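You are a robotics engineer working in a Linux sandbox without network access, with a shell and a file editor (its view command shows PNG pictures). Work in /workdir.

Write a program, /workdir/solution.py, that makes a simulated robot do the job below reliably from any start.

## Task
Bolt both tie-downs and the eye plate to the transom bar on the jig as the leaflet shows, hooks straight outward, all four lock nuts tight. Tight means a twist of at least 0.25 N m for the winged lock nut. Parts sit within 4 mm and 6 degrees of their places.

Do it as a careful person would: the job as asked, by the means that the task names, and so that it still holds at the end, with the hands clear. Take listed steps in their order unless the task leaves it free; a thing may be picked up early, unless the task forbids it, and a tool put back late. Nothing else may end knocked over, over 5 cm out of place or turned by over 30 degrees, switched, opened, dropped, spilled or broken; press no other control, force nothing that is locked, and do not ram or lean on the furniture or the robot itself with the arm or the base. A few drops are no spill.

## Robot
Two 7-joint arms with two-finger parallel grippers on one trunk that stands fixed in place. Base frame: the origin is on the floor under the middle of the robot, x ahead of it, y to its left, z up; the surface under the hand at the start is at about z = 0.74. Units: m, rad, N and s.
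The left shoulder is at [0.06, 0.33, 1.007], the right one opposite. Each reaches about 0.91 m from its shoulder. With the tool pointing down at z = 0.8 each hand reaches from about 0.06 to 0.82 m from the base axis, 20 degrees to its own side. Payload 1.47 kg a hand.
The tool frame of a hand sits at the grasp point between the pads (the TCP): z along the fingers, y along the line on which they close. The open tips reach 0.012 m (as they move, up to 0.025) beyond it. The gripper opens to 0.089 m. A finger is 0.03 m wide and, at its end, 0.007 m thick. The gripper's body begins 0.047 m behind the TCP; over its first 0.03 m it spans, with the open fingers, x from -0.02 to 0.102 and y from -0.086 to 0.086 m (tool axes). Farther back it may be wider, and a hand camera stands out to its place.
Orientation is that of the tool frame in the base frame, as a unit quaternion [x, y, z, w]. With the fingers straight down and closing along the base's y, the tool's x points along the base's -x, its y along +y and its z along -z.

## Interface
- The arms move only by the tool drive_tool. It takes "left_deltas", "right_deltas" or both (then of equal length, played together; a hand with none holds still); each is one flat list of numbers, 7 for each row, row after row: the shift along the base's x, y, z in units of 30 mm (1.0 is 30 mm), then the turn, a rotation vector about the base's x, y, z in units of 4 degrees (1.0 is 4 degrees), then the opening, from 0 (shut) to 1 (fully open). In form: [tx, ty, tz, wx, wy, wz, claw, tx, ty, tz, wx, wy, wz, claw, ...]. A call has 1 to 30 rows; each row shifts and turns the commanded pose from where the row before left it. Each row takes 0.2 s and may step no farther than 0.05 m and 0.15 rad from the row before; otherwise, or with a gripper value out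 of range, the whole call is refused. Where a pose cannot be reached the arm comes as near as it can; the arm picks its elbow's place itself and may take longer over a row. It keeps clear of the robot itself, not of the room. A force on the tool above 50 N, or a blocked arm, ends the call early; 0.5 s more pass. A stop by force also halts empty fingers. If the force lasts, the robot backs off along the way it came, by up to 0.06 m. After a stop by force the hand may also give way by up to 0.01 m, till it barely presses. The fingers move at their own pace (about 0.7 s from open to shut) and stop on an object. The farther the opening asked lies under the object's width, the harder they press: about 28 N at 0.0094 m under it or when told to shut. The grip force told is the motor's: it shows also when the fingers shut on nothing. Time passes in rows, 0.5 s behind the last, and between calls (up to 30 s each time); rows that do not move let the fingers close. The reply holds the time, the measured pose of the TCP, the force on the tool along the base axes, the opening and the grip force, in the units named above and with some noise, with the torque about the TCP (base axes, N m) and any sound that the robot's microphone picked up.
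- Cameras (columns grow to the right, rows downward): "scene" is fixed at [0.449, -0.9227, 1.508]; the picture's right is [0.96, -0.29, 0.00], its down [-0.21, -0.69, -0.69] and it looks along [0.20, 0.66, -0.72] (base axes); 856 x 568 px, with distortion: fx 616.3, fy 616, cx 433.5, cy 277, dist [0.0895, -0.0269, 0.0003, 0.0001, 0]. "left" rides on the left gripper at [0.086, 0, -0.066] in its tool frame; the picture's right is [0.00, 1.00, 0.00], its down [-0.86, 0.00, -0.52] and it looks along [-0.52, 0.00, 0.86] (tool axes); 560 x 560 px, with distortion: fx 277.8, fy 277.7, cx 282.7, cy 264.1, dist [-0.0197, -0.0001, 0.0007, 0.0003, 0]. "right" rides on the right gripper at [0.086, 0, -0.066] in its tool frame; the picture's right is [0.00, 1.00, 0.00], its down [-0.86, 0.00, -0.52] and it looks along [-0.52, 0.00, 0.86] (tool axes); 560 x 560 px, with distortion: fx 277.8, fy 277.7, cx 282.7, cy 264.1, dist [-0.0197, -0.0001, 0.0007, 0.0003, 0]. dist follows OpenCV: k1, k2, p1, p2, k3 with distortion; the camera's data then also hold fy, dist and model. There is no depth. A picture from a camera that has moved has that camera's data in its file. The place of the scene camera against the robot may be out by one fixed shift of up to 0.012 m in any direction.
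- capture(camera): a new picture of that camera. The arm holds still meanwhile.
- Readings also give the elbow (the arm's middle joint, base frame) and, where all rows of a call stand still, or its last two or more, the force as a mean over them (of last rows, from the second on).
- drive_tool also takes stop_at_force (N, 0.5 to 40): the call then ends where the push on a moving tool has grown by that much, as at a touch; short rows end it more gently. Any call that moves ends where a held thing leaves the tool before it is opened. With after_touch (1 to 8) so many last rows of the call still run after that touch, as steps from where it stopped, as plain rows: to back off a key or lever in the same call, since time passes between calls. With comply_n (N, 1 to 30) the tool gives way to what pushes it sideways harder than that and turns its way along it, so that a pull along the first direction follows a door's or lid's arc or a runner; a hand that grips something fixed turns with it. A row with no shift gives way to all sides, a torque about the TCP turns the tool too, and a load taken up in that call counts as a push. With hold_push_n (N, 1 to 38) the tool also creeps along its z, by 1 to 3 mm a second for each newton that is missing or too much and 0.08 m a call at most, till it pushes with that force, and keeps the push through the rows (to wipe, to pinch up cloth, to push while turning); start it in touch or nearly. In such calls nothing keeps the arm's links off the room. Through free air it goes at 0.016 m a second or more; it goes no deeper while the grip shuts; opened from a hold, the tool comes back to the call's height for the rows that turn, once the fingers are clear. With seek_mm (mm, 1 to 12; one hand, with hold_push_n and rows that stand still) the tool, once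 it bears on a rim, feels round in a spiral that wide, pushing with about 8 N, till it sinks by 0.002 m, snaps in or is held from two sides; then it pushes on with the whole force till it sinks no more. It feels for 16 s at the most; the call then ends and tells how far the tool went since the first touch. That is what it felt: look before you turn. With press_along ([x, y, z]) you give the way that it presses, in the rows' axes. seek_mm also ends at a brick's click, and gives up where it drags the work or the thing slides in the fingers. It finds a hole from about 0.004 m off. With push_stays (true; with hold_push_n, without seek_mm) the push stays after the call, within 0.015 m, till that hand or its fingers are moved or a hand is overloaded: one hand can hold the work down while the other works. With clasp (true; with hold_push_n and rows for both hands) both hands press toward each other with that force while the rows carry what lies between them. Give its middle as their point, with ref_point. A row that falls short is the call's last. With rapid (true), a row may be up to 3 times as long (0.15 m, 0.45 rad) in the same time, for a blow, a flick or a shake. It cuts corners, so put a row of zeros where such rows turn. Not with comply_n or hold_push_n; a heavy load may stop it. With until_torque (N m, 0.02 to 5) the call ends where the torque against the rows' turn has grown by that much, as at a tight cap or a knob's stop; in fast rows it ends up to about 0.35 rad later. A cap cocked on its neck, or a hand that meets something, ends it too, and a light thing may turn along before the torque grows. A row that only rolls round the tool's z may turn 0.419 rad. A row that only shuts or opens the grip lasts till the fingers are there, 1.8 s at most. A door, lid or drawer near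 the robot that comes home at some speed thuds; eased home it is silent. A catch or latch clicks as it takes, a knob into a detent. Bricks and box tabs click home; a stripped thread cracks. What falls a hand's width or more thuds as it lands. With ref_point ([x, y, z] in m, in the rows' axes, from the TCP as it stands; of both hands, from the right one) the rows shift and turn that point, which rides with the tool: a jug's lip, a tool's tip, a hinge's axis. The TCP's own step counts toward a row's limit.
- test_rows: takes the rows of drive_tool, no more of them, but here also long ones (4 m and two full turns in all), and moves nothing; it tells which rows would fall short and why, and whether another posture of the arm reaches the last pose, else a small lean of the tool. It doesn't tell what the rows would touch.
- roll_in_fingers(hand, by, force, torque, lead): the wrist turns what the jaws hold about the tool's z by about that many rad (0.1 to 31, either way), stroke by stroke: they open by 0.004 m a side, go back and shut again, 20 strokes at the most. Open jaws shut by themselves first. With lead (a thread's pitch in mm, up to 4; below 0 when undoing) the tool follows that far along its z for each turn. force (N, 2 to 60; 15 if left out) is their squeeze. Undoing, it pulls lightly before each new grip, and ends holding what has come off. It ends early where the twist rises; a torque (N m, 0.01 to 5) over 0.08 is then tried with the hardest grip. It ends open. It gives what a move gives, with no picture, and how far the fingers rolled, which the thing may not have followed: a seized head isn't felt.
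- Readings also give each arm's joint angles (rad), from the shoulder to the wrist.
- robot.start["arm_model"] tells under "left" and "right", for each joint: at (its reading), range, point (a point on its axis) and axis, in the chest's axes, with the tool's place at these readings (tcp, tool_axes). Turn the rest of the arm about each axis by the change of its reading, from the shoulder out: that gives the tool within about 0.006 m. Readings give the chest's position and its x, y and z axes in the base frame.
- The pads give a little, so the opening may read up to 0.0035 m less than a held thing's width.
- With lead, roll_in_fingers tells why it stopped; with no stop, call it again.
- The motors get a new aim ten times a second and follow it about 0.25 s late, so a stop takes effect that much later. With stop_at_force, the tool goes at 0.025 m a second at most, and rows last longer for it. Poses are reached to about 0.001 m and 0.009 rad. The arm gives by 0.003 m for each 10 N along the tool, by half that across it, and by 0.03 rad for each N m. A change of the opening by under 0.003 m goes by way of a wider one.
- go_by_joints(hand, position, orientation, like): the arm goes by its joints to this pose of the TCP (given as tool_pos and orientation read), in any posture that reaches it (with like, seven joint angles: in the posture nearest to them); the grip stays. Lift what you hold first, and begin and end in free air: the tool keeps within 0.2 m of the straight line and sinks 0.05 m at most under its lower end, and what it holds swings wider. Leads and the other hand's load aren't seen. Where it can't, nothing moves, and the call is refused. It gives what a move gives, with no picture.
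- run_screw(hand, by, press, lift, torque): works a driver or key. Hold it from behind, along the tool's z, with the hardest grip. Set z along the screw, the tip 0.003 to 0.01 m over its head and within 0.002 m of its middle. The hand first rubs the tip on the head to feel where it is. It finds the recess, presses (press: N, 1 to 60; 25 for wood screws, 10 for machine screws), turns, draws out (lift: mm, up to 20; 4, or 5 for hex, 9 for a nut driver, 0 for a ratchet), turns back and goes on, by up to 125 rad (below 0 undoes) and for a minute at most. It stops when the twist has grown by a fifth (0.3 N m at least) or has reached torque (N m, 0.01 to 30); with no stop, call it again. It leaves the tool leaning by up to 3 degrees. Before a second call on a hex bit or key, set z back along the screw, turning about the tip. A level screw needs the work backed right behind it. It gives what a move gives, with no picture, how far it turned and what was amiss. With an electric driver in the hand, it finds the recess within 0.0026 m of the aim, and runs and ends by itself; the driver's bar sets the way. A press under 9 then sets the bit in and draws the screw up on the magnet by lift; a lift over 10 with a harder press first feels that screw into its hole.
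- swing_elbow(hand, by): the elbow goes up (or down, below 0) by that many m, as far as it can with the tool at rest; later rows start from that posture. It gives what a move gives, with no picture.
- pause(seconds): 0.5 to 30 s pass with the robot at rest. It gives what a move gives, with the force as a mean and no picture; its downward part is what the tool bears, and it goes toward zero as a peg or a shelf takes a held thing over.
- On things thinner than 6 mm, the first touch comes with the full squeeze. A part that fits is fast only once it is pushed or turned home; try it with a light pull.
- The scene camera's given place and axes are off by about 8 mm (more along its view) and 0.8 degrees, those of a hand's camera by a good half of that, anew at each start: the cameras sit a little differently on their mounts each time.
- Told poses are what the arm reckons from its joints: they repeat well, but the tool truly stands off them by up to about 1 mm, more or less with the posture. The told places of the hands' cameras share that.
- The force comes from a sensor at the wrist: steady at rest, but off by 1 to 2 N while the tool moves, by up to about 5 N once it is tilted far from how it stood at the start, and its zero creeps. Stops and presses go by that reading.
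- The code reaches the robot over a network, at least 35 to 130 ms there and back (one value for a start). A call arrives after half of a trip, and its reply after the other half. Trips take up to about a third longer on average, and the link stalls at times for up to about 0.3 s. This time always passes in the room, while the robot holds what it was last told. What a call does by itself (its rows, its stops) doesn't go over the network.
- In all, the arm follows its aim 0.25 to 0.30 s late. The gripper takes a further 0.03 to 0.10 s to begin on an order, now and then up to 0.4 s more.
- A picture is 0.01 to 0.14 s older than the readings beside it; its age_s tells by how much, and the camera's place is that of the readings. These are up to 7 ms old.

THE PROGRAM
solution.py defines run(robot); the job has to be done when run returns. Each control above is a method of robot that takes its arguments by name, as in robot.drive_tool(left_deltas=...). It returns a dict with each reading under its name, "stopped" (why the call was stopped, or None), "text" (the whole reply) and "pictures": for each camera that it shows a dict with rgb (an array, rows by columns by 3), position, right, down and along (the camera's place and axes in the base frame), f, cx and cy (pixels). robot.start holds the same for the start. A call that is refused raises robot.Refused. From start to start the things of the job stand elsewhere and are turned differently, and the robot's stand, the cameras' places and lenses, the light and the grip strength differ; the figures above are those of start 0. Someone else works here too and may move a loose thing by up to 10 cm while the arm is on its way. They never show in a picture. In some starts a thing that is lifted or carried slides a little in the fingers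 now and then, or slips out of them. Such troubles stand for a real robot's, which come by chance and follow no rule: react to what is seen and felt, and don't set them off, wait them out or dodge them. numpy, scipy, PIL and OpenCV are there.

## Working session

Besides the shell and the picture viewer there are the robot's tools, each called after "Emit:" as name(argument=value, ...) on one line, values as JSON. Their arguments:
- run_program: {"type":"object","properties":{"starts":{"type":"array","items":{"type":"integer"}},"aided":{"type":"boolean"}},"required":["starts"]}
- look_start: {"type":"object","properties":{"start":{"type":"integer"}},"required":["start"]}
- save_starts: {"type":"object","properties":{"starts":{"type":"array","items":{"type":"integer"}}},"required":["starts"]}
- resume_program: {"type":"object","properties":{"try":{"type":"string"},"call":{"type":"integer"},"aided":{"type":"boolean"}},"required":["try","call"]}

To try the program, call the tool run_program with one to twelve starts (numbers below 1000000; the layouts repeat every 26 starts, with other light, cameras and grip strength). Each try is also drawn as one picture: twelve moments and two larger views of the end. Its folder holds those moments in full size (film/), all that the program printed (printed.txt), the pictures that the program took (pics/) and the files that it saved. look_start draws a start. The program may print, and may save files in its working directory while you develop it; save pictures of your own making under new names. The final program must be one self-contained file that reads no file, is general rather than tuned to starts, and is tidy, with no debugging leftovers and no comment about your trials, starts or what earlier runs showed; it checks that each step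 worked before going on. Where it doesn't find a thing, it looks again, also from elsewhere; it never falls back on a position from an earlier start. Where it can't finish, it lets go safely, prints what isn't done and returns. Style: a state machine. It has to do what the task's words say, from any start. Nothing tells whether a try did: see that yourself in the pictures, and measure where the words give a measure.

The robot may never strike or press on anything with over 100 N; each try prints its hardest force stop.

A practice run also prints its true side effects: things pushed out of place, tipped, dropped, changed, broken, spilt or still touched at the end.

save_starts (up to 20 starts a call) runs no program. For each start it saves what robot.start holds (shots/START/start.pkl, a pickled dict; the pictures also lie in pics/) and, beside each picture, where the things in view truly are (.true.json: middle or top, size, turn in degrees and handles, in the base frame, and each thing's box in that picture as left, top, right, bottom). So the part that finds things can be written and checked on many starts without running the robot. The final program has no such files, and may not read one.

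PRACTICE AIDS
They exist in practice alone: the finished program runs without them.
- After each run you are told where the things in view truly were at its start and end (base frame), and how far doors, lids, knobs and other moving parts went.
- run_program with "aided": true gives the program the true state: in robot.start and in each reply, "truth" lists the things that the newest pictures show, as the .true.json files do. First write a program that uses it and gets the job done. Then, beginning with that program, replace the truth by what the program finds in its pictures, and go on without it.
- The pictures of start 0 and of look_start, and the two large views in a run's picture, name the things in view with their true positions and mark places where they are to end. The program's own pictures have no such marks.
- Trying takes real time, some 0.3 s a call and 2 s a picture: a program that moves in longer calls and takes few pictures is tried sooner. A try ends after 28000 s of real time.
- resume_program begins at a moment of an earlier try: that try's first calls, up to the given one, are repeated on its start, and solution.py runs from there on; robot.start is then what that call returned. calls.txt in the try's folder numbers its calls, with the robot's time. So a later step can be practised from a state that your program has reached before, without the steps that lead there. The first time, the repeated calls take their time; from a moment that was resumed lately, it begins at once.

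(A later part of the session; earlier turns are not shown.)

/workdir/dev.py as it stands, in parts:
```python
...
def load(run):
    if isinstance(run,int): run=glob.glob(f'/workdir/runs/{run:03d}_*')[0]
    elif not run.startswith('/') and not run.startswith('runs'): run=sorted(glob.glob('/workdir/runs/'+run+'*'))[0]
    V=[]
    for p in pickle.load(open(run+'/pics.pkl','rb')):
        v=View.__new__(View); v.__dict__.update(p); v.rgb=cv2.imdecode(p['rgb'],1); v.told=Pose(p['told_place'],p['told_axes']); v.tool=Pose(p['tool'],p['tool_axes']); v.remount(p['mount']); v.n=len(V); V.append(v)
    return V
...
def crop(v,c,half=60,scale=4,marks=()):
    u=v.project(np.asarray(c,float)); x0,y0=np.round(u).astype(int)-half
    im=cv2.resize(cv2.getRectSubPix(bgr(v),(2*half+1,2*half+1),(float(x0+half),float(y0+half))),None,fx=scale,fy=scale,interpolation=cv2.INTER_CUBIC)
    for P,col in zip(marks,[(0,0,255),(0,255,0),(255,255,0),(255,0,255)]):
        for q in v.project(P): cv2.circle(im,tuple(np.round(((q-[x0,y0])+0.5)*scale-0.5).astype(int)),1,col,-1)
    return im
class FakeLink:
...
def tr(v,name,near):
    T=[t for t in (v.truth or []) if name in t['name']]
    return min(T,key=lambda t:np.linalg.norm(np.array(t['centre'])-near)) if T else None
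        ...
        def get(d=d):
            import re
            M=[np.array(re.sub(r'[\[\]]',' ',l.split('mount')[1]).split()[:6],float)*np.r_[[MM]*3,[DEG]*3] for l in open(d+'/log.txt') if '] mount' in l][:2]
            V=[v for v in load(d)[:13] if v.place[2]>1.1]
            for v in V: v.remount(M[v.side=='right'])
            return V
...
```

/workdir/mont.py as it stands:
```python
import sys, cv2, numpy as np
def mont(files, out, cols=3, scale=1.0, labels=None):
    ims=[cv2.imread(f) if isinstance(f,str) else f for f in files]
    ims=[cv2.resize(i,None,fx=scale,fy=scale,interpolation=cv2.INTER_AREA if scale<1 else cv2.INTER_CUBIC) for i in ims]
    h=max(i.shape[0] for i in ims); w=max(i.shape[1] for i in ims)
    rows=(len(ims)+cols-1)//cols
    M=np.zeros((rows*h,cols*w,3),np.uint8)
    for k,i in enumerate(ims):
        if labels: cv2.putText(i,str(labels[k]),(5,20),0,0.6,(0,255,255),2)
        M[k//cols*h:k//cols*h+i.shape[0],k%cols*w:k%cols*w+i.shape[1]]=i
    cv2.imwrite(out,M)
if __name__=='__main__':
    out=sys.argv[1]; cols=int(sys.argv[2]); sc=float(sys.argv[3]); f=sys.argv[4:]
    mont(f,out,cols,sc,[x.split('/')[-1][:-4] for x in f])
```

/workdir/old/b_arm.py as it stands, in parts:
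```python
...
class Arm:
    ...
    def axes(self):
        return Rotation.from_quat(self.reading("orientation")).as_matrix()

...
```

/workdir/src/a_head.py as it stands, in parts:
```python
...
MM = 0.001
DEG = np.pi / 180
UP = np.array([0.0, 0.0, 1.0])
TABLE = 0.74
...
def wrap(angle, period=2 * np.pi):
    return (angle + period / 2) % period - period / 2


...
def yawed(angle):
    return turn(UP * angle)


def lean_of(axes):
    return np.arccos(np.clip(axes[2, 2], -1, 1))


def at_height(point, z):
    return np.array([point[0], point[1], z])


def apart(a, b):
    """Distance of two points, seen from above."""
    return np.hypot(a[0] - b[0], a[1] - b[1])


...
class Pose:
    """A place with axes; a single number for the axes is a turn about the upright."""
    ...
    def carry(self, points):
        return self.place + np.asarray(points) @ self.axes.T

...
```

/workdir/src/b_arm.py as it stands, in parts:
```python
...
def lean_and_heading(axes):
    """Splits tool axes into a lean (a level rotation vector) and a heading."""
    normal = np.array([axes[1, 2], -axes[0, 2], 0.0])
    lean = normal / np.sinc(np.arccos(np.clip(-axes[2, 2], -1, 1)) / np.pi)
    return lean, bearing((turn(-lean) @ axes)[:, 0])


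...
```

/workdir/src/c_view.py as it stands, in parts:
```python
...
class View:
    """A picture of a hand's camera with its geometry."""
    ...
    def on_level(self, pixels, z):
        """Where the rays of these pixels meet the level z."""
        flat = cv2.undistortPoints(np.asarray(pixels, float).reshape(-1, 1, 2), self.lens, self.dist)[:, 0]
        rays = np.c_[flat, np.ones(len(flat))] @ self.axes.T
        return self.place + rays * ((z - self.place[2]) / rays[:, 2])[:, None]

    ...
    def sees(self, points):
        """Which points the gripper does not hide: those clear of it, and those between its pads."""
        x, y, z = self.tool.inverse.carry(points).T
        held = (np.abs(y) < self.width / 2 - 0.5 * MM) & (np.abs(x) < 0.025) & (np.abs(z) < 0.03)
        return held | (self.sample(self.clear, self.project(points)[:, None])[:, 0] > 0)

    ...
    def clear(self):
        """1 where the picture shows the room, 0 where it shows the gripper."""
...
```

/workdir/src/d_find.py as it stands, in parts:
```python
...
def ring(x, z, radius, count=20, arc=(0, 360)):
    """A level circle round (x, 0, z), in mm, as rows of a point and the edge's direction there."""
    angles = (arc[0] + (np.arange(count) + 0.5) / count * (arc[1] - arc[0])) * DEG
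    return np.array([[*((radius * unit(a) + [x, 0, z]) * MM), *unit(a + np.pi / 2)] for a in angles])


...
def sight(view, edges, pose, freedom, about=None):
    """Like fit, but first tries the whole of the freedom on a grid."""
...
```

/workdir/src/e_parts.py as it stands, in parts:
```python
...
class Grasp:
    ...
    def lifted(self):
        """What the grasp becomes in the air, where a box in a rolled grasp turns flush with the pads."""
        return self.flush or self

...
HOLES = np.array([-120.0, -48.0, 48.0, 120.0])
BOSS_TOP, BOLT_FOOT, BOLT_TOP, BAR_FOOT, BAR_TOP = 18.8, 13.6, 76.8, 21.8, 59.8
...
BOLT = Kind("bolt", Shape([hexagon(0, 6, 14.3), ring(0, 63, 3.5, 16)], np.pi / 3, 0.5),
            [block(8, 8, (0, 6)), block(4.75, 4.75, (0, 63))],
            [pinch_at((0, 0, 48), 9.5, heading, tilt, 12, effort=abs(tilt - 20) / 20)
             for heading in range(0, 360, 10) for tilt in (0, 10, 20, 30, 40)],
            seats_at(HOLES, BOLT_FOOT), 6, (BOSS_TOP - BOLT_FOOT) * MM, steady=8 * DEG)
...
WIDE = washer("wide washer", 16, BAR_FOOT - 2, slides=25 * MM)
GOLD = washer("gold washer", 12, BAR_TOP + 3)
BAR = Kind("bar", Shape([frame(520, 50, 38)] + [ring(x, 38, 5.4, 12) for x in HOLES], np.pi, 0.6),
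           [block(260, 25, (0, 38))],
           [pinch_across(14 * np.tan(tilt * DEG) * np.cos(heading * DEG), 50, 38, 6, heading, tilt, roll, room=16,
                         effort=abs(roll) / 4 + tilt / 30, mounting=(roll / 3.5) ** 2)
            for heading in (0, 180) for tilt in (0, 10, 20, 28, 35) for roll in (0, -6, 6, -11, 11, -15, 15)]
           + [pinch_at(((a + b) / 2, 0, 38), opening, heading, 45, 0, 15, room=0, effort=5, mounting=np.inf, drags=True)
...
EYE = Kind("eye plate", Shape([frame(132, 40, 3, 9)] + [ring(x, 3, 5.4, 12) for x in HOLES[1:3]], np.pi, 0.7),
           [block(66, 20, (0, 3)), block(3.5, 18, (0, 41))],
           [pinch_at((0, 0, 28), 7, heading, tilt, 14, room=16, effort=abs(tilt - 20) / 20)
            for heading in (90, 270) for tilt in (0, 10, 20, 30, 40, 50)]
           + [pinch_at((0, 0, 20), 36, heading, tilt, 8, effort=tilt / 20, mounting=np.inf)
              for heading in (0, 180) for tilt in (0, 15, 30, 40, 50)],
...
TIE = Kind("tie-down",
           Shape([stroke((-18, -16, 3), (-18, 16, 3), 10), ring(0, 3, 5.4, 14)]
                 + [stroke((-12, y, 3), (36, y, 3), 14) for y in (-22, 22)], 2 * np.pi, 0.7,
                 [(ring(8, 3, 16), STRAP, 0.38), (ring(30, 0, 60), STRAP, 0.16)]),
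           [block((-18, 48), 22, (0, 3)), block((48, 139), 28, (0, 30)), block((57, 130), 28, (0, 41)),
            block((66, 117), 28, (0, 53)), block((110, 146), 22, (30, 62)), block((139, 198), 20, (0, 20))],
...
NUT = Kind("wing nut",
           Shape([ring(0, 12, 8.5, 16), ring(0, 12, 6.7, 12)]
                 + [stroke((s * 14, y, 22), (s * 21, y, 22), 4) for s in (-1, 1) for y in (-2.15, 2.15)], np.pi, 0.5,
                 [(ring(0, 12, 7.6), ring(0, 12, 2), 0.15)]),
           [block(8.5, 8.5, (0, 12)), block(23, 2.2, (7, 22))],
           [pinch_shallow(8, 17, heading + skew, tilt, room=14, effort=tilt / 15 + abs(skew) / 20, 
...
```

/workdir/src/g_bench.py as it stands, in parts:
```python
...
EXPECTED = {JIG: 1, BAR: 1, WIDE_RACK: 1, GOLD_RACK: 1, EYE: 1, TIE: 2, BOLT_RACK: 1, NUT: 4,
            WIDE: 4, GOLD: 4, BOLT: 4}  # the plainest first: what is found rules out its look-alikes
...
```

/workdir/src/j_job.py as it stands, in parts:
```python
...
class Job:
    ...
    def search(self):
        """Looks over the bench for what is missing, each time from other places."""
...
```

View /workdir/view/a.png

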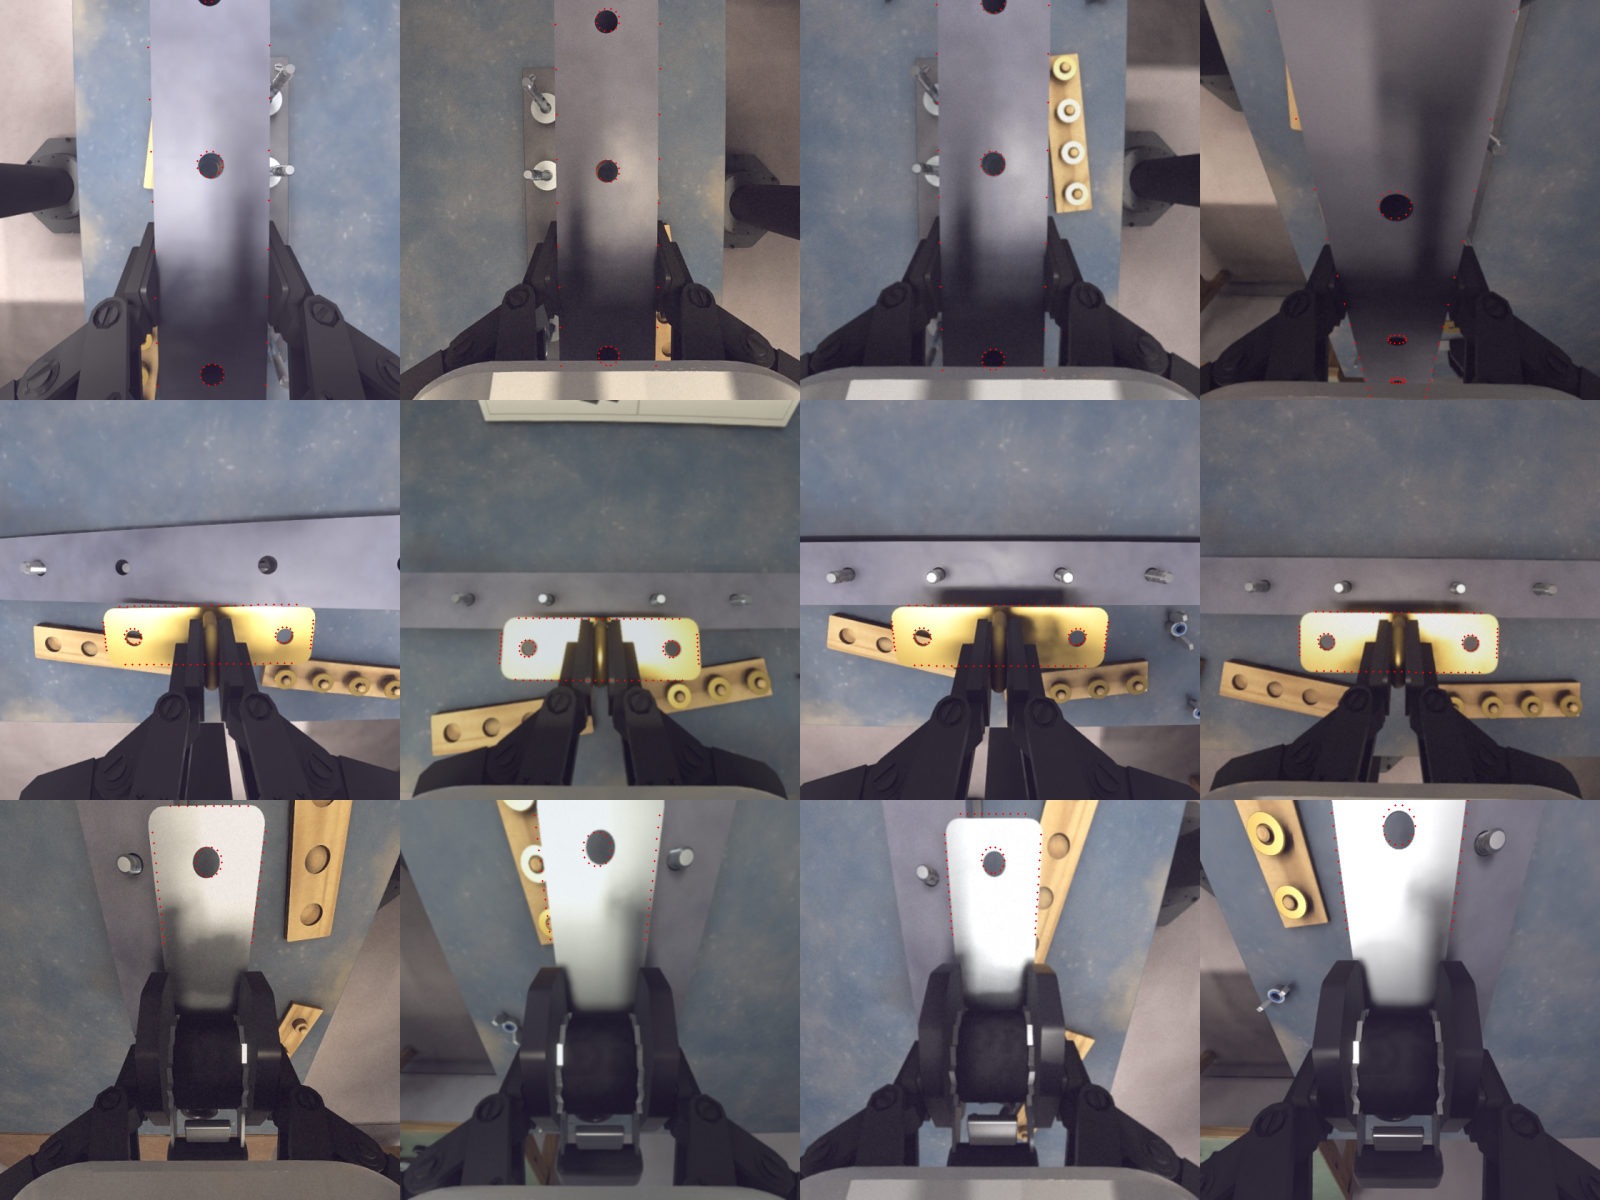

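```bash
cd /workdir; export OMP_NUM_THREADS=1; cat > t11.py <<'E'
from dev import *
KS={x.name:x for x in (BAR,EYE,TIE)}; CZ={BAR:(0,0,19),EYE:(0,0,20.5),TIE:(90,0,31)}
cache_={}
def V(n):
    if n not in cache_: cache_.clear(); cache_[n]=load('runs/'+n)
    return cache_[n]
if not os.path.exists('heldv.pkl'):
    out=[]
    for n,k,s,t,i in pickle.load(open('held.pkl','rb')):
        v=V(n)[i]; out.append((n,k,s,t,{**v.__dict__,'tool':(v.tool.place,v.tool.axes),'told':(v.told.place,v.told.axes)}))
    pickle.dump(out,open('heldv.pkl','wb'))
R={}
for n,k,s,t,d in pickle.load(open('heldv.pkl','rb')):
    v=View.__new__(View); v.__dict__.update(d); v.tool=Pose(*d['tool']); K=KS[k]; P=v.tool@Pose(*t).inverse
    T=tr(v,k.split()[0],P.carry(np.array(CZ[K])*MM))
    if T is None: continue
    yaw=P.yaw+wrap(T['yaw']*DEG-P.yaw,np.pi); true=Pose(T['centre'],yaw)@Pose(-np.array(CZ[K])*MM)
    about=Pose(v.tool.place,P.axes if K is not EYE else P.axes@yawed(np.pi/2))
    t0=time.time()
    Q,sup=sight(v,K.shape.edges,P,{TIE:(3*MM,1.5*MM,3*MM,0,3*DEG,1*DEG),EYE:(3*MM,1*MM,4*MM,0,4*DEG,0.5*DEG),BAR:(3*MM,1*MM,3*MM,0,1*DEG,0.3*DEG)}[K],about)
    # camera error: where the true bolt tip is seen
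    bolts=[b for b in v.truth if 'bolt' in b['name'] and 'rack' not in b['name'] and abs(b['centre'][2]-.785)<.002]
    cam=np.full(3,np.nan)
    if bolts:
        b=min(bolts,key=lambda b:apart(b['centre'],P.place if K is TIE else v.place)); B=Pose(at_height(b['centre'],TABLE))
        S,bs=sight(v,ring(0,BOLT_TOP,3.4,16),B,on_level(3*MM)); cam=(S.place-B.place)
        if bs<.5: cam=cam*np.nan
    e0=(P.place-cam-true.place)@P.axes/MM; e1=(Q.place-cam-true.place)@P.axes/MM
    R.setdefault(k,[]).append((np.hypot(*e0[:2]),np.hypot(*e1[:2])))
    if K is TIE or max(R[k][-1])>1.5: print(n[4:],k[:3],s,f'tilt {np.arccos(-t[1][2,2])/DEG:.0f} sup {sup:.2f} old',e0.round(1),'new',e1.round(1),'lean',round(lean_of(Q.axes)/DEG,1),T['tilt'],f'{time.time()-t0:.1f}s')
for k,x in R.items(): print(k,len(x),np.nanpercentile(x,[50,90,100],axis=0).T.round(1))
E
python3 t11.py
```

```text
start53 eye 0 tilt 20 sup 0.93 old [ 4.2 -1.9 -0.4] new [ 4.6 -2.7 -0.1] lean 0.5 0 0.1s
start54 bar 0 tilt 28 sup 0.64 old [-0.6  1.6  0.4] new [-0.4  0.8  0.4] lean 0.4 0 0.1s
start54 tie 1 tilt 0 sup 1.00 old [-0.8  1.6 -0.6] new [-0.8  0.4  1. ] lean 0.5 0 0.5s
start54 tie 0 tilt 0 sup 0.93 old [ 0.8 -0.9 -0.2] new [-0.1  0.2 -0.3] lean 0.3 0 0.4s
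start56 tie 1 tilt 10 sup 1.00 old [-1.1  0.3 -0. ] new [0.4 0.7 0.2] lean 0.4 0 0.2s
start56 tie 0 tilt 0 sup 1.00 old [-1.2  0.4  5.4] new [-0.4  0.2  2.5] lean 1.5 1 0.5s
start57 tie 1 tilt 10 sup 1.00 old [ 0.9 -0.4  0.8] new [0.5 0.2 0.5] lean 0.4 0 0.2s
start57 tie 0 tilt 0 sup 0.98 old [-1.1 -0.3  0.9] new [-0.3  0.2  0.6] lean 0.2 0 0.4s
start58 bar 0 tilt 35 sup 0.12 old [-0.  -2.2  5.7] new [ 1.6 -0.9  6.2] lean 1.7 0 0.1s
start58 eye 0 tilt 20 sup 0.98 old [-1.2 -1.4  0.1] new [-0.6  0.1  0.8] lean 0.7 0 0.1s
start58 tie 1 tilt 0 sup 0.95 old [ 0.  -2.2  0.1] new [-0.7 -0.8  0.8] lean 0.6 0 0.3s
start58 tie 0 tilt 0 sup 1.00 old [-0.4  0.8 -0.7] new [-0.7  0.3 -0.4] lean 0.1 0 0.3s
start59 tie 1 tilt 0 sup 1.00 old [-2.1  1.4 -0.4] new [-0.2 -0.1  0. ] lean 0.2 0 0.3s
start59 tie 0 tilt 0 sup 1.00 old [0.2 0.3 1. ] new [-0.2  0.5  0.5] lean 0.4 0 0.4s
start78 eye 0 tilt 30 sup 1.00 old [-0.9 -1.7  0.4] new [-0.5  0.1  0.3] lean 0.8 0 0.1s
start78 tie 1 tilt 0 sup 1.00 old [ 0.2 -0.5  0.8] new [-0.4  0.6  1.2] lean 0.4 0 0.4s
start78 tie 0 tilt 0 sup 1.00 old [-0.3  1.3 -0.1] new [0.4 1.  0.4] lean 0.5 0 0.3s
start86 tie 1 tilt 0 sup 1.00 old [ 0.3  1.3 -0.9] new [-0.3  0.6  0.2] lean 0.5 0 0.3s
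start86 tie 0 tilt 0 sup 1.00 old [-0.2 -0.5  0.3] new [-0.5  0.2 -0.3] lean 0.2 0 0.5s
start88 tie 0 tilt 10 sup 1.00 old [ 0.7  0.5 -0.5] new [ 0.6  0.8 -0.5] lean 0.3 1 0.3s
start88 tie 1 tilt 0 sup 1.00 old [ 1.1  0.8 -0.2] new [0.6 0.3 0.6] lean 0.2 0 0.4s
start30 tie 1 tilt 10 sup 1.00 old [ 1.3 -0.4 -0.4] new [ 0.5 -0.6  0.3] lean 0.3 0 0.3s
start30 tie 0 tilt 0 sup 1.00 old [ 0.4 -1.7  2.8] new [ 0.2 -0.8  0.3] lean 0.3 0 0.4s
start33 tie 1 tilt 0 sup 0.94 old [-0.4 -0.5  0.5] new [0.7 0.5 0.8] lean 0.8 0 0.3s
start33 tie 0 tilt 0 sup 1.00 old [-1.1 -0.6 -0.9] new [-0.6 -0.1 -0.6] lean 0.1 0 0.4s
start53 tie 1 tilt 20 sup 1.00 old [ 2.1 -0.9 -0.4] new [ 0.2 -0.4  1.3] lean 0.2 0 0.2s
start53 tie 0 tilt 0 sup 1.00 old [-0.6  0.1 -0.1] new [-0.3 -0.   0.2] lean 0.3 0 0.4s
start107 bar 0 tilt 29 sup 0.16 old [ 0.9 -2.2  5.9] new [ 2.4 -2.6 12.6] lean 0.8 1 0.1s
start107 eye 0 tilt 20 sup 0.97 old [ 0.6 -1.4  0. ] new [ 0.4  0.2 -0.5] lean 0.2 0 0.1s
start107 tie 0 tilt 0 sup 1.00 old [-0.6 -0.4 -0.5] new [-0.1 -0.3  0.2] lean 0.2 1 0.4s
start107 tie 1 tilt 30 sup 1.00 old [ 1.5 -0.1  1.3] new [0.5 0.1 1.2] lean 0.0 0 0.2s
start113 bar 0 tilt 28 sup 0.34 old [ 1.6 -0.3 -0.4] new [0.5 0.1 0.2] lean 0.5 0 0.1s
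start115 bar 0 tilt 28 sup 0.54 old [-2.   1.2 -0.2] new [-0.2  0.1 -0.1] lean 0.1 0 0.1s
start115 tie 1 tilt 0 sup 0.98 old [1.4 1.6 0. ] new [ 0.7  0.9 -0.1] lean 0.1 0 0.4s
start115 tie 0 tilt 0 sup 1.00 old [ 0.5 -0.1  1. ] new [-0.   0.6 -0.4] lean 0.3 1 0.3s
start118 bar 0 tilt 28 sup 0.59 old [ 2.2 -0.1  0.4] new [ 0.7 -0.1  0.4] lean 0.4 0 0.1s
start118 tie 1 tilt 0 sup 1.00 old [ 1.1 -0.7 -0.8] new [-0.2  0.5  0.3] lean 0.5 0 0.3s
start118 tie 0 tilt 0 sup 0.98 old [ 0.7 -0.7  0.2] new [-0.1 -0.6  0.7] lean 0.4 0 0.4s
start120 bar 0 tilt 35 sup 0.18 old [ 0.5 -0.6 -0.7] new [2.9 1.6 5.7] lean 2.8 1 0.1s
start120 tie 0 tilt 0 sup 1.00 old [ 0.1 -0.2  0.6] new [-0.3 -0.7  0.9] lean 0.1 0 0.4s
start120 tie 1 tilt 0 sup 0.98 old [-1.4  2.2  0.6] new [-0.5  0.3  1.7] lean 0.4 0 0.4s
start122 tie 0 tilt 10 sup 0.96 old [ 0.2 -0.3  0.5] new [0.3 0.6 0.7] lean 0.2 0 0.2s
start122 tie 1 tilt 20 sup 1.00 old [1.1 0.9 0.2] new [0.7 0.6 1.5] lean 0.8 0 0.2s
start123 tie 1 tilt 30 sup 1.00 old [ 0.2  0.5 -1.1] new [-0.   0.9  0.4] lean 0.5 0 0.1s
start123 tie 0 tilt 0 sup 1.00 old [-0.2  0.1 -1.4] new [-0.2  0.3  0.1] lean 0.4 0 0.3s
start124 bar 0 tilt 35 sup 0.07 old [ 0.7 -1.  -1.5] new [ 1.5  0.4 -2.2] lean 1.0 1 0.1s
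start124 tie 1 tilt 30 sup 1.00 old [-1.6  1.   0.6] new [0.5 0.2 1.9] lean 0.3 1 0.1s
start124 tie 0 tilt 30 sup 1.00 old [ 0.2 -0.2  0.7] new [-0.  -0.4  2. ] lean 0.7 0 0.2s
bar 23 [[1.1 2.2 2.4]
 [0.7 1.9 3.5]]
eye plate 20 [[0.7 1.9 4.6]
 [0.5 1.1 5.3]]
tie-down 36 [[1.2 2.2 2.6]
 [0.6 1.  1.1]]
```

```bash
cd /workdir; export OMP_NUM_THREADS=1; cat > t10.py <<'E'
"collect ALIGN views"
from dev import *
import re
out=[]
for d in sorted(glob.glob('runs/02[5-8]_start*')):
    if not os.path.exists(d+'/log.txt'): continue
    L=open(d+'/log.txt').read().split('\n'); V=None
    for i,l in enumerate(L):
        m=re.search(r'\[(\d+) .*----- ([a-z -]+) (\d) (\w+) \((\S+) (\S+) (\S+) y(\S+) t(\S+)\)',l)
        if not m: continue
        V=V or load(d); c0=int(m[1]); nxt=next((int(x[1:].split()[0]) for x in L[i+1:] if '-----' in x),1e9)
        vs=[v for v in V if c0<v.call<=nxt and v.tag.endswith('align')]
        if not vs: continue
        K={k.name:k for k in EXPECTED}[m[2]]; v=vs[0]; place=np.array(m.group(5,6,7),float)*MM
        g=min(K.grasps,key=lambda g:np.linalg.norm(g.tool.place-place)/MM+abs(wrap(g.tool.yaw-float(m[8])*DEG))/DEG+abs(np.arccos(min(1,-g.tool.axes[2,2]))/DEG-float(m[9])))
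        t=g.lifted.tool
        out.append((d[5:],m[2],int(m[3]),(t.place,t.axes),{**v.__dict__,'tool':(v.tool.place,v.tool.axes),'told':None}))
pickle.dump(out,open('heldv.pkl','wb')); print(len(out))
E
python3 t10.py; cat > t11.py <<'E'
from dev import *
import dev
KS={x.name:x for x in EXPECTED}; CZ={BAR:(0,0,19),EYE:(0,0,20.5),TIE:(90,0,31),BOLT:(0,0,31.5),WIDE:(0,0,1),GOLD:(0,0,1),NUT:(0,0,11)}
NM={BAR:'bar',EYE:'eye',TIE:'tie-down',BOLT:'bolt',WIDE:'wide',GOLD:'small gold',NUT:'nut'}
R={}
for n,k,s,t,d in pickle.load(open('heldv.pkl','rb')):
    if sys.argv[1:] and k[:3] not in sys.argv[1:]: continue
    v=View.__new__(View); v.__dict__.update(d); v.tool=Pose(*d['tool']); K=KS[k]; P=v.tool@Pose(*t).inverse
    T=tr(v,NM[K],P.carry(np.array(CZ[K])*MM))
    if T is None or apart(T['centre'],P.carry(np.array(CZ[K])*MM))>.01: continue
    yaw=P.yaw+wrap(T['yaw']*DEG-P.yaw,np.pi); true=Pose(T['centre'],yaw)@Pose(-np.array(CZ[K])*MM)
    about=Pose(v.tool.place,lean_and_heading(v.tool.axes)[1])
    t0=time.time(); E=K.shape.edges; E=E[v.sees(P.carry(E[:,:3]))]
    big=K.shape.span>.03
    Q,sup=sight(v,E,P-5*MM*UP,(4*MM,1.5*MM,9*MM,0,{TIE:3,EYE:4,BAR:1}.get(K,0)*DEG,{TIE:1,EYE:.5,BAR:.3}.get(K,0)*DEG),about-5*MM*UP)
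    cam=np.full(3,np.nan)
    bolts=[b for b in v.truth if 'bolt' in b['name'] and 'rack' not in b['name'] and abs(b['centre'][2]-.785)<.002]
    if K is BOLT:
        J=tr(v,'jig',P.place)
        if J:
            B=Pose(at_height(J['centre'],TABLE),np.pi/2); S,bs=sight(v,ring(HOLES[s],BOSS_TOP,13.3,32),B,on_level(3*MM)); cam=(S.place-B.place)*(1 if bs>.5 else np.nan)
    elif bolts:
        b=min(bolts,key=lambda b:apart(b['centre'],P.place if K not in (BAR,EYE) else v.place)); B=Pose(at_height(b['centre'],TABLE))
        S,bs=sight(v,ring(0,BOLT_TOP,3.4,16),B,on_level(3*MM)); cam=(S.place-B.place)*(1 if bs>.5 else np.nan)
    e0=(P.place-cam-true.place)@about.axes/MM; e1=(Q.place-cam-true.place)@about.axes/MM
    R.setdefault(k,[]).append((np.hypot(*e0[:2]),np.hypot(*e1[:2]),sup,abs(e1[2]),e1[0],e1[2],e0[0],len(E)))
    if max(R[k][-1][:2])>2.3 or R[k][-1][1]>1.6 or abs(e0[2])>4: print(n[4:],k[:3],s,f'tilt {np.arccos(-t[1][2,2])/DEG:.0f} sup {sup:.2f} old',e0.round(1),'new',e1.round(1),'lean',round(lean_of(Q.axes)/DEG,1),T['tilt'],f'{time.time()-t0:.1f}s')
for k,x in R.items():
    x=np.array(x); print(k,len(x),'old',np.nanpercentile(x[:,0],[50,90,100]).round(1),'new',np.nanpercentile(x[:,1],[50,90,100]).round(1),'sup',np.percentile(x[:,2],[0,10,50]).round(2),'z',np.nanpercentile(x[:,3],[50,90]).round(1),'bias',np.nanmedian(x[:,4:],0).round(1))
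E
python3 t11.py
```

```text
374
start53 wid 2 tilt 20 sup 0.65 old [-1.8  0.9 -0.4] new [-2.   0.4 -2.5] lean 0.3 1 0.1s
start53 wid 0 tilt 30 sup 0.88 old [-3.9 -0.1 -0.8] new [-1.2 -0.5 -0.5] lean 0.3 0 0.1s
start54 wid 0 tilt 20 sup 0.60 old [-0.3  1.2  0.1] new [-2.   0.4 -3.3] lean 0.3 0 0.1s
start54 wid 3 tilt 20 sup 0.70 old [-1.  -0.3  0.7] new [-1.6  0.2 -1. ] lean 0.6 0 0.1s
start54 wid 1 tilt 20 sup 0.54 old [-1.6  1.  -0.2] new [-2.4  0.3 -3.4] lean 0.6 1 0.1s
start54 gol 2 tilt 20 sup 0.62 old [ 0.6 -0.9 -0.4] new [ 1.9 -0.   2.7] lean 0.3 1 0.1s
start54 gol 0 tilt 20 sup 0.64 old [-1.5  0.6  0.3] new [-1.6 -0.2 -1.3] lean 0.2 1 0.1s
start56 tie 0 tilt 0 sup 1.00 old [ 1.2 -0.5  5.4] new [ 0.4 -0.2  2.6] lean 1.6 1 2.3s
start56 gol 3 tilt 20 sup 0.60 old [-0.  -0.5  0.3] new [-2.2 -0.5 -2.4] lean 0.3 1 0.1s
start58 gol 3 tilt 20 sup 0.57 old [-0.3 -1.5 -0.3] new [ 2.2 -0.7  3.1] lean 0.2 1 0.1s
start59 wid 3 tilt 20 sup 0.75 old [ 0.3 -1.8 -1. ] new [-1.4 -0.9 -3. ] lean 0.1 1 0.1s
start59 tie 1 tilt 0 sup 1.00 old [ 2.1 -1.4 -0.4] new [0.2 0.1 0. ] lean 0.2 0 2.2s
start73 wid 3 tilt 20 sup 0.60 old [-0.7  0.1  0.6] new [-1.8 -1.  -1.9] lean 0.3 0 0.1s
start86 wid 3 tilt 20 sup 0.75 old [-1.8 -0.9 -1.3] new [-1.7 -0.4 -2.7] lean 0.2 1 0.1s
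start86 bar 0 tilt 20 sup 1.00 old [0.6 0.9 6.7] new [0.  0.5 1. ] lean 0.5 0 0.2s
start86 gol 3 tilt 20 sup 0.68 old [1.3 1.  0.1] new [2.  0.5 4.4] lean 0.5 1 0.1s
start88 wid 3 tilt 20 sup 0.66 old [-0.  -0.8  0.6] new [-2.5 -0.2 -2.9] lean 0.4 0 0.1s
start88 gol 3 tilt 20 sup 0.71 old [ 0.5 -0.4 -0.1] new [ 1.8 -0.4  2. ] lean 0.4 1 0.1s
start30 wid 2 tilt 20 sup 0.68 old [ 0.6  0.6 -1. ] new [-2.3  0.6 -4.8] lean 0.4 1 0.1s
start33 wid 3 tilt 20 sup 0.66 old [2.3 1.3 0.6] new [0.1 0.4 0.9] lean 0.4 1 0.1s
start33 wid 2 tilt 20 sup 0.57 old [2.8 1.  0.9] new [-1.  -0.  -2.6] lean 0.3 1 0.1s
start53 wid 1 tilt 20 sup 0.71 old [-1.4 -0.4  0.7] new [-1.5 -1.3 -2.5] lean 0.0 0 0.1s
start53 wid 0 tilt 30 sup 0.90 old [-2.8  1.  -0.6] new [-0.6  0.6 -0.5] lean 0.1 1 0.1s
start53 tie 1 tilt 20 sup 0.98 old [-2.2  0.9 -0.5] new [-0.2  0.4  1.3] lean 0.2 0 0.6s
start107 wid 0 tilt 20 sup 0.59 old [0.9 0.3 0.3] new [-1.7 -0.5 -2.2] lean 0.2 1 0.1s
start107 wid 3 tilt 20 sup 0.78 old [-1.5  0.6 -0.2] new [-1.7 -0.5 -2.4] lean 0.3 1 0.1s
start107 win 0 tilt 0 sup 0.57 old [1.8 0.5 0.6] new [3.3 0.2 1.6] lean 0.2 0 0.1s
start115 wid 0 tilt 20 sup 0.53 old [-0.2  0.4 -0.4] new [-2.5  0.2 -3.9] lean 0.3 1 0.1s
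start115 wid 3 tilt 20 sup 0.68 old [-0.7 -1.  -0.3] new [-1.8 -0.3 -3. ] lean 0.2 0 0.1s
start117 wid 3 tilt 20 sup 0.50 old [-0.8  1.5 -0.4] new [-1.6  0.5 -2.9] lean 0.3 0 0.1s
start117 wid 2 tilt 20 sup 0.60 old [-0.7  1.3 -0.3] new [-2.5  0.4 -3.9] lean 0.5 1 0.1s
start118 wid 1 tilt 20 sup 0.70 old [-1.   0.4 -0.7] new [-1.6  0.  -3.4] lean 0.5 1 0.1s
start120 wid 3 tilt 20 sup 0.61 old [ 1.8 -1.6 -0.2] new [ 0.8  0.1 -0.4] lean 0.3 1 0.1s
start120 wid 1 tilt 20 sup 0.73 old [ 2.4 -1.7 -0.3] new [-1.2 -0.3 -3. ] lean 0.2 0 0.1s
start120 bar 0 tilt 35 sup 1.00 old [ 0.  -0.6 -3. ] new [-0.4  1.6 -0.2] lean 0.0 1 0.1s
start120 tie 1 tilt 0 sup 0.98 old [ 1.4 -2.2  0.6] new [ 0.5 -0.3  1.7] lean 0.4 0 2.5s
start120 gol 1 tilt 20 sup 0.76 old [ 1.9 -1.6  0.1] new [0.1 0.  0.5] lean 0.6 0 0.1s
start120 gol 2 tilt 20 sup 0.78 old [ 1.8 -2.1 -0.9] new [ 0.  -0.8 -1. ] lean 0.6 1 0.1s
start120 gol 3 tilt 20 sup 0.70 old [ 1.6 -2.3 -0.1] new [-1.4 -0.8 -1.4] lean 0.5 0 0.1s
start121 wid 3 tilt 20 sup 0.66 old [-1.9  0.4  0.1] new [-1.7 -0.2 -2.7] lean 0.3 0 0.1s
start121 wid 2 tilt 20 sup 0.66 old [-1.5 -0.   0.2] new [-2.  -0.3 -4. ] lean 0.2 1 0.1s
start122 wid 1 tilt 30 sup 0.66 old [-2.4  0.2 -0.5] new [-1.1  0.3 -0.7] lean 0.3 1 0.1s
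start122 wid 0 tilt 40 sup 1.00 old [-2.5  0.1 -1.2] new [-0.7  0.2 -1.7] lean 0.3 1 0.1s
start123 wid 0 tilt 20 sup 0.62 old [-0.8 -0.  -0.3] new [-1.9  0.3 -3.7] lean 0.7 1 0.1s
start123 wid 3 tilt 20 sup 0.72 old [-0.4 -0.5  1.2] new [-1.8  0.1 -1.3] lean 0.4 1 0.1s
start124 wid 2 tilt 20 sup 0.60 old [0.3 0.1 0.1] new [-2.2  0.4 -2.7] lean 0.5 2 0.1s
start124 wid 1 tilt 20 sup 0.78 old [-0.2  0.1  0.4] new [-3.   0.3 -3.4] lean 0.5 2 0.1s
bolt 103 old [nan nan nan] new [nan nan nan] sup [0.25 0.41 0.61] z [nan nan] bias [nan nan nan 23.]
wide washer 95 old [1.2 2.1 3.9] new [1. 2. 3.] sup [0.41 0.52 0.65] z [2.2 3.3] bias [-0.9 -2.1  0.  42. ]
bar 23 old [1.  1.8 2.3] new [0.6 1.2 1.6] sup [0.9  0.91 1.  ] z [0.4 1. ] bias [ 0.   0.4  0.5 28. ]
eye plate 20 old [0.7 1.6 1.9] new [0.5 0.8 1.1] sup [0.93 0.94 0.97] z [0.4 1.1] bias [-0.1 -0.1 -0.1 67. ]
tie-down 36 old [1.2 2.2 2.6] new [0.6 1.  1.1] sup [0.93 0.96 1.  ] z [0.5 1.6] bias [ 0.1  0.5 -0.2 52. ]
gold washer 50 old [1.  1.8 2.8] new [1.1 1.7 2.3] sup [0.41 0.56 0.66] z [1.6 2.7] bias [-0.1 -0.4  0.3 42. ]
wing nut 4 old [1.7 1.8 1.9] new [1.9 3.  3.3] sup [0.39 0.41 0.52] z [0.8 1.4] bias [ 1.9  0.8  0.2 40. ]
numpy/lib/_nanfunctions_impl.py:1406: RuntimeWarning: All-NaN slice encountered
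  return _nanquantile_unchecked(
/workdir/t11.py:29: RuntimeWarning: All-NaN slice encountered
  x=np.array(x); print(k,len(x),'old',np.nanpercentile(x[:,0],[50,90,100]).round(1),'new',np.nanpercentile(x[:,1],[50,90,100]).round(1),'sup',np.percentile(x[:,2],[0,10,50]).round(2),'z',np.nanpercentile(x[:,3],[50,90]).round(1),'bias',np.nanmedian(x[:,4:],0).round(1))
```

```bash
cd /workdir; export OMP_NUM_THREADS=1; python3 - <<'E'
s=open('t11.py').read()
s=s.replace("    cam=np.full(3,np.nan)","    if not big: Q,sup=sight(v,E,P,on_level(4*MM))\n    cam=np.full(3,np.nan)",1).replace("    Q,sup=sight(v,E,P-5","    if big: Q,sup=sight(v,E,P-5")
open('t11.py','w').write(s)
E
python3 t11.py wid gol win 2>/dev/null | tail -32
```

```text
start53 wid 0 tilt 30 sup 0.85 old [-3.9 -0.1 -0.8] new [-1.3 -0.5 -0.8] lean 0.3 0 0.1s
start56 gol 2 tilt 20 sup 0.56 old [-1.   0.  -1.4] new [-1.5 -0.5 -1.4] lean 0.3 1 0.1s
start57 wid 1 tilt 20 sup 0.55 old [1.  0.3 2. ] new [ 1.5 -0.5  2. ] lean 0.2 1 0.1s
start33 wid 3 tilt 20 sup 0.58 old [2.3 1.3 0.6] new [-0.1  0.4  0.6] lean 0.4 1 0.1s
start33 wid 2 tilt 20 sup 0.42 old [2.8 1.  0.9] new [ 0.9 -0.2  0.9] lean 0.3 1 0.1s
start53 wid 0 tilt 30 sup 0.90 old [-2.8  1.  -0.6] new [-0.6  0.6 -0.6] lean 0.1 1 0.0s
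start107 win 0 tilt 0 sup 0.53 old [1.8 0.5 0.6] new [2.4 0.2 0.6] lean 0.2 0 0.1s
start120 wid 3 tilt 20 sup 0.61 old [ 1.8 -1.6 -0.2] new [ 0.9  0.1 -0.2] lean 0.3 1 0.1s
start120 wid 1 tilt 20 sup 0.47 old [ 2.4 -1.7 -0.3] new [ 0.3 -0.2 -0.3] lean 0.2 0 0.1s
start120 gol 1 tilt 20 sup 0.73 old [ 1.9 -1.6  0.1] new [-0.1 -0.   0.1] lean 0.6 0 0.0s
start120 gol 2 tilt 20 sup 0.79 old [ 1.8 -2.1 -0.9] new [ 0.1 -0.8 -0.9] lean 0.6 1 0.1s
start120 gol 3 tilt 20 sup 0.75 old [ 1.6 -2.3 -0.1] new [-0.6 -0.8 -0.1] lean 0.5 0 0.1s
start122 wid 1 tilt 30 sup 0.69 old [-2.4  0.2 -0.5] new [-1.1  0.3 -0.5] lean 0.3 1 0.1s
start122 wid 0 tilt 40 sup 1.00 old [-2.5  0.1 -1.2] new [-0.7  0.2 -1.2] lean 0.3 1 0.1s
start124 gol 3 tilt 20 sup 0.74 old [-0.5 -0.3 -0.6] new [-1.6 -0.2 -0.6] lean 0.3 2 0.1s
wide washer 95 old [1.2 2.1 3.9] new [0.6 1.1 1.6] sup [0.35 0.44 0.56] z [0.4 1. ] bias [ 0.  0.  0. 42.]
gold washer 50 old [1.  1.8 2.8] new [0.6 1.2 1.6] sup [0.39 0.54 0.63] z [0.4 0.9] bias [-0.2 -0.2  0.3 42. ]
wing nut 4 old [1.7 1.8 1.9] new [1.5 2.2 2.4] sup [0.44 0.46 0.51] z [0.3 0.6] bias [ 1.4  0.3  0.2 40. ]
```

```bash
cd /workdir; export OMP_NUM_THREADS=1; grep -h "MISS" runs/02[5-8]_*/log.txt | awk '{print $4,$5}' | sed 's/ [0-9.-]*$//' | sort | uniq -c; grep -c "MISS wing" runs/02[5-8]_*/log.txt | grep -v ":0"; grep -h SETBACK runs/02[58]_*/log.txt | cut -d' ' -f4- | cut -c1-75 | sort | uniq -c | sort -rn | head -40; cat > t.py <<'E'
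from dev import *
ims=[]
for n,k,s,t,d in pickle.load(open('heldv.pkl','rb')):
    if k not in('wing nut','bolt') or s!=1: continue
    v=View.__new__(View); v.__dict__.update(d); v.tool=Pose(*d['tool']); K={'bolt':BOLT,'wing nut':NUT}[k]; P=v.tool@Pose(*t).inverse
    E=K.shape.edges; E=E[v.sees(P.carry(E[:,:3]))]; Q,sup=sight(v,E,P,on_level(3*MM))
    if sum(x[0]==k for x in ims)<6:
        im=crop(v,P.carry(np.array([0,0,14 if K is NUT else 35])*MM),66,2,[P.carry(E[:,:3]),Q.carry(E[:,:3])]); cv2.putText(im,f'{sup:.2f} {((Q.place-P.place)@v.tool.axes/MM)[:2].round(1)}',(3,16),0,.55,(0,255,255),1); ims.append((k,im))
ims.sort(key=lambda x:x[0]); I=[x[1] for x in ims]
cv2.imwrite('view/a.png',np.vstack([np.hstack(I[k:k+6]) for k in (0,6)]))
E
python3 t.py
```

```text
      1 bar
     11 gold washer
      3 tie-down
      3 wide washer
      1 wing nut
runs/025_start88/log.txt:1
     41 CHECK the right arm did not get to where it was sent
     25 LOCATE the right arm did not get to where it was sent
     23 SET_DOWN the right arm did not get to where it was sent
     23 RECOVER drive_tool was refused: row 1 steps farther than a row can; nothing
     20 CHECK the left arm did not get to where it was sent
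      5 ALIGN the part has slipped out of the fingers
      4 CHECK_BOLT the bolt does not stand upright
      4 CHECK drive_tool was refused: row 1 steps farther than a row can; nothing m
      4 APPROACH the tie-down is not where it was seen
      3 PICK the part has slipped out of the fingers
      3 PICK the fingers met something on their way down to the tie-down
      3 FINISH drive_tool was refused: row 1 steps farther than a row can; nothing 
      2 PICK the fingers did not close on the gold washer
      2 CHOOSE no way is left to mount the wing nut
      2 CHECK the left arm was stopped on its way: stopped in row 4 (left hand): th
      2 CHECK the bar is not on its seat
      2 APPROACH the wing nut is not where it was seen
      1 TIGHTEN the part has slipped out of the fingers
      1 SET_DOWN the right arm was stopped on its way: stopped in row 4 (right hand
      1 SET_DOWN the part has slipped out of the fingers
      1 SEARCH not found: wing nut
      1 SEARCH not found: wide washer
      1 SEARCH not found: bolt
      1 PICK there is no way out from under the mounted parts
      1 CHOOSE no way is left to mount the eye plate
      1 CHECK the tie-down is not on its seat
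      1 CHECK the part has slipped out of the fingers
      1 CHECK the gold washer is not on its seat
      1 CHECK the eye plate is not on its seat
      1 APPROACH the gold washer is not where it was seen
      1 APPROACH the eye plate is not where it was seen
      1 APPROACH the bar is not where it was seen
      1 ALIGN the right arm was stopped on its way: stopped in row 15 (right hand):
      1 ALIGN the right arm did not get to where it was sent
```

View /workdir/view/a.png

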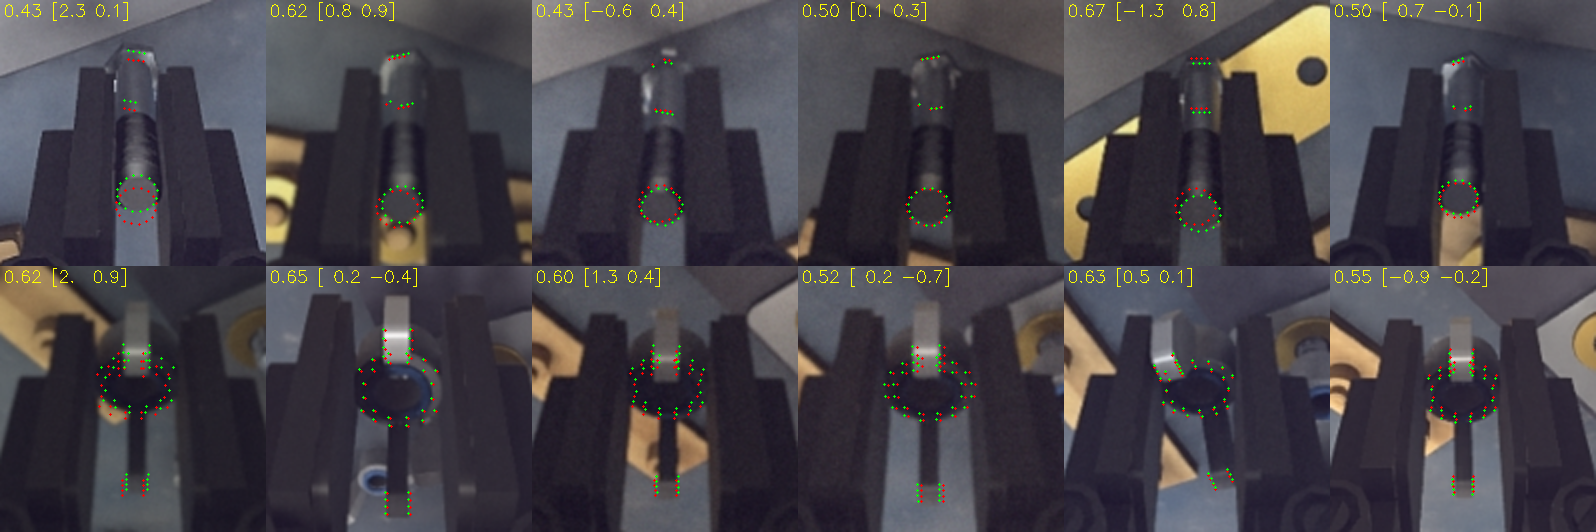

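```bash
cd /workdir; export OMP_NUM_THREADS=1; cat > t.py <<'E'
import glob,re
from collections import defaultdict
D=defaultdict(list)
for d in sorted(glob.glob('runs/02[2-8]_start*/log.txt')):
    k=None; cur=[]
    for l in list(open(d))+['----- x']:
        if '-----' in l:
            if cur: D[k].append((d.split('start')[1].split('/')[0],cur))
            k=l.split('----- ')[1].split()[0]; cur=[]
        if '] touch' in l: cur.append(round(float(re.sub(r'[\[\]]',' ',l.split('touch')[1]).split()[2])))
        if '] above True' in l: cur.append('A')
        if 'MISS' in l and 'FORK' not in l: cur.append('M')
for k in ('bar','eye','tie-down','gold','wide','bolt'):
    print(k,len(D[k]),[(n,c) for n,c in D[k] if len(c)>1 and (k!='bolt' or abs(c[-1] if isinstance(c[-1],int) else 9)>2) or isinstance(c[0],str) or c[0]>{'wide':26,'gold':5,'bolt':3}.get(k,2)])
E
python3 t.py | cut -c1-1300; grep -B6 -A3 "met something on their way down to the tie" runs/02[58]_*/log.txt | grep -e "-----" -e down -e hover | grep -v SETB | cut -c6-190
```

```text
bar 34 [('53', [9, 9]), ('54', [9, 9]), ('55', [5, 5]), ('56', ['A', 'M', 59, 'M', 'A', 'M', 58, 'M', 62, 'M', 59, 'M', 67, 'M']), ('56', [52, 'M', 48, 42, 41, 10, 8, 8]), ('59', [5, 5]), ('65', [5, 5]), ('67', [10, 10]), ('58', [4, 4]), ('86', [6, 6]), ('107', ['A', 'M', 8, 7]), ('117', [41, 36, 6, 6]), ('119', [39, 37, 7, 7]), ('121', [40, 39])]
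eye 30 []
tie-down 55 [('53', [3, 3]), ('76', [2, 2]), ('56', [6, 5]), ('88', [15, 'M', 17, 'M', 0]), ('30', [3, 4]), ('118', [14, 'M', 6, 6])]
gold 85 [('53', [6]), ('54', [6]), ('67', [6]), ('56', [6]), ('56', [6]), ('58', [6]), ('58', [6]), ('86', [6]), ('88', [12, 'M', 14, 'M', 12, 'M', 14, 'M', 5]), ('107', [12, 'M', 12, 'M', 14, 'M', 4]), ('107', [11, 'M', 13, 'M', 5]), ('107', [6]), ('123', [12, 'M', 14, 'M', 5])]
wide 137 [('116', [56, 'M', 56, 'M', 56, 'M', 24])]
bolt 163 [('44', [4]), ('53', [4]), ('53', [4]), ('54', [4]), ('54', [4]), ('54', [5]), ('57', [5]), ('58', [6]), ('58', [4]), ('59', [4]), ('59', [5]), ('65', ['A']), ('65', [4]), ('67', [4]), ('67', [5]), ('67', [4]), ('73', [4]), ('73', [5]), ('73', ['A']), ('76', [5]), ('76', [5]), ('76', [5]), ('53', [5]), ('56', [4]), ('57', [4]), ('73', ['A']), ('78', [4]), ('56', [5]), ('56', [4]), ('58', [4]), ('58', [4]), ('59', [5]), ('59', [4]), ('78', [4]), ('78', [4]), ('78', [4]), ('78', [5]), ('86', ['A']), ('87', [4]), ('87', [4]), ('88', [6]), ('88', [5]), ('30', [6]), ('30', [4]), ('30', [5]), ('33', [4]), ('33', [5]), ('33', [4]), ('53', [4]), ('53', [4]), ('53', [4]), ('113', [5]), ('113', [4]), ('115', [6]), ('115', [6]), ('116', [6]), ('116', [6]), ('117', [4]), ('117', [5]), ('118', [5]), ('119', [5]), ('120', [5]), ('120', [4]), ('121', [4]), ('122', [4]), ('122', [5]), ('123', [5]), ('124', [4]), ('124', [4]), ('124', [5])]
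028_start122/log.txt-[376 715s] ----- tie-down None right (95.0 -0.0 33.9 y180.0 t10.0) 0.98 (856.8 -502.6 740.0 y165.8 t0.0)
028_start122/log.txt-[381 729s] down [ 1.57 -0.09  3.05]
028_start122/log.txt-[392 750s] found tie-down (718.1 -496.9 742.8 y102.0 t9.0) (717.0 -496.9 742.8 y105.0 t9.0) 0.86
028_start122/log.txt-[392 750s] located tie-down (718.1 -496.9 742.8 y102.0 t9.0) (717.0 -496.9 742.8 y105.0 t9.0) 1 TRUE[ 2.7 -6.3 13.5] y-2.0 t17
028_start122/log.txt-[392 750s] ----- tie-down None right (96.8 -0.0 35.4 y180.0 t20.0) 1.27 (856.8 -502.6 740.0 y165.7 t0.0)
028_start122/log.txt-[395 762s] down [1.98 1.11 9.84]
028_start123/log.txt-[377 668s] ----- tie-down 1 left (98.5 -0.0 36.2 y180.0 t40.0) 3.65 (684.0 54.5 799.8 y90.0 t0.0)
028_start123/log.txt-[382 680s] hover (805.5 481.5 740.0 y-102.6 t0.0) (805.6 481.5 740.0 y-102.4 t0.0) 1.00 TRUE[-1.3  0.4  0. ] y0.4 t0
028_start123/log.txt-[385 686s] down [ 0.17 -0.17  2.6 ]
```

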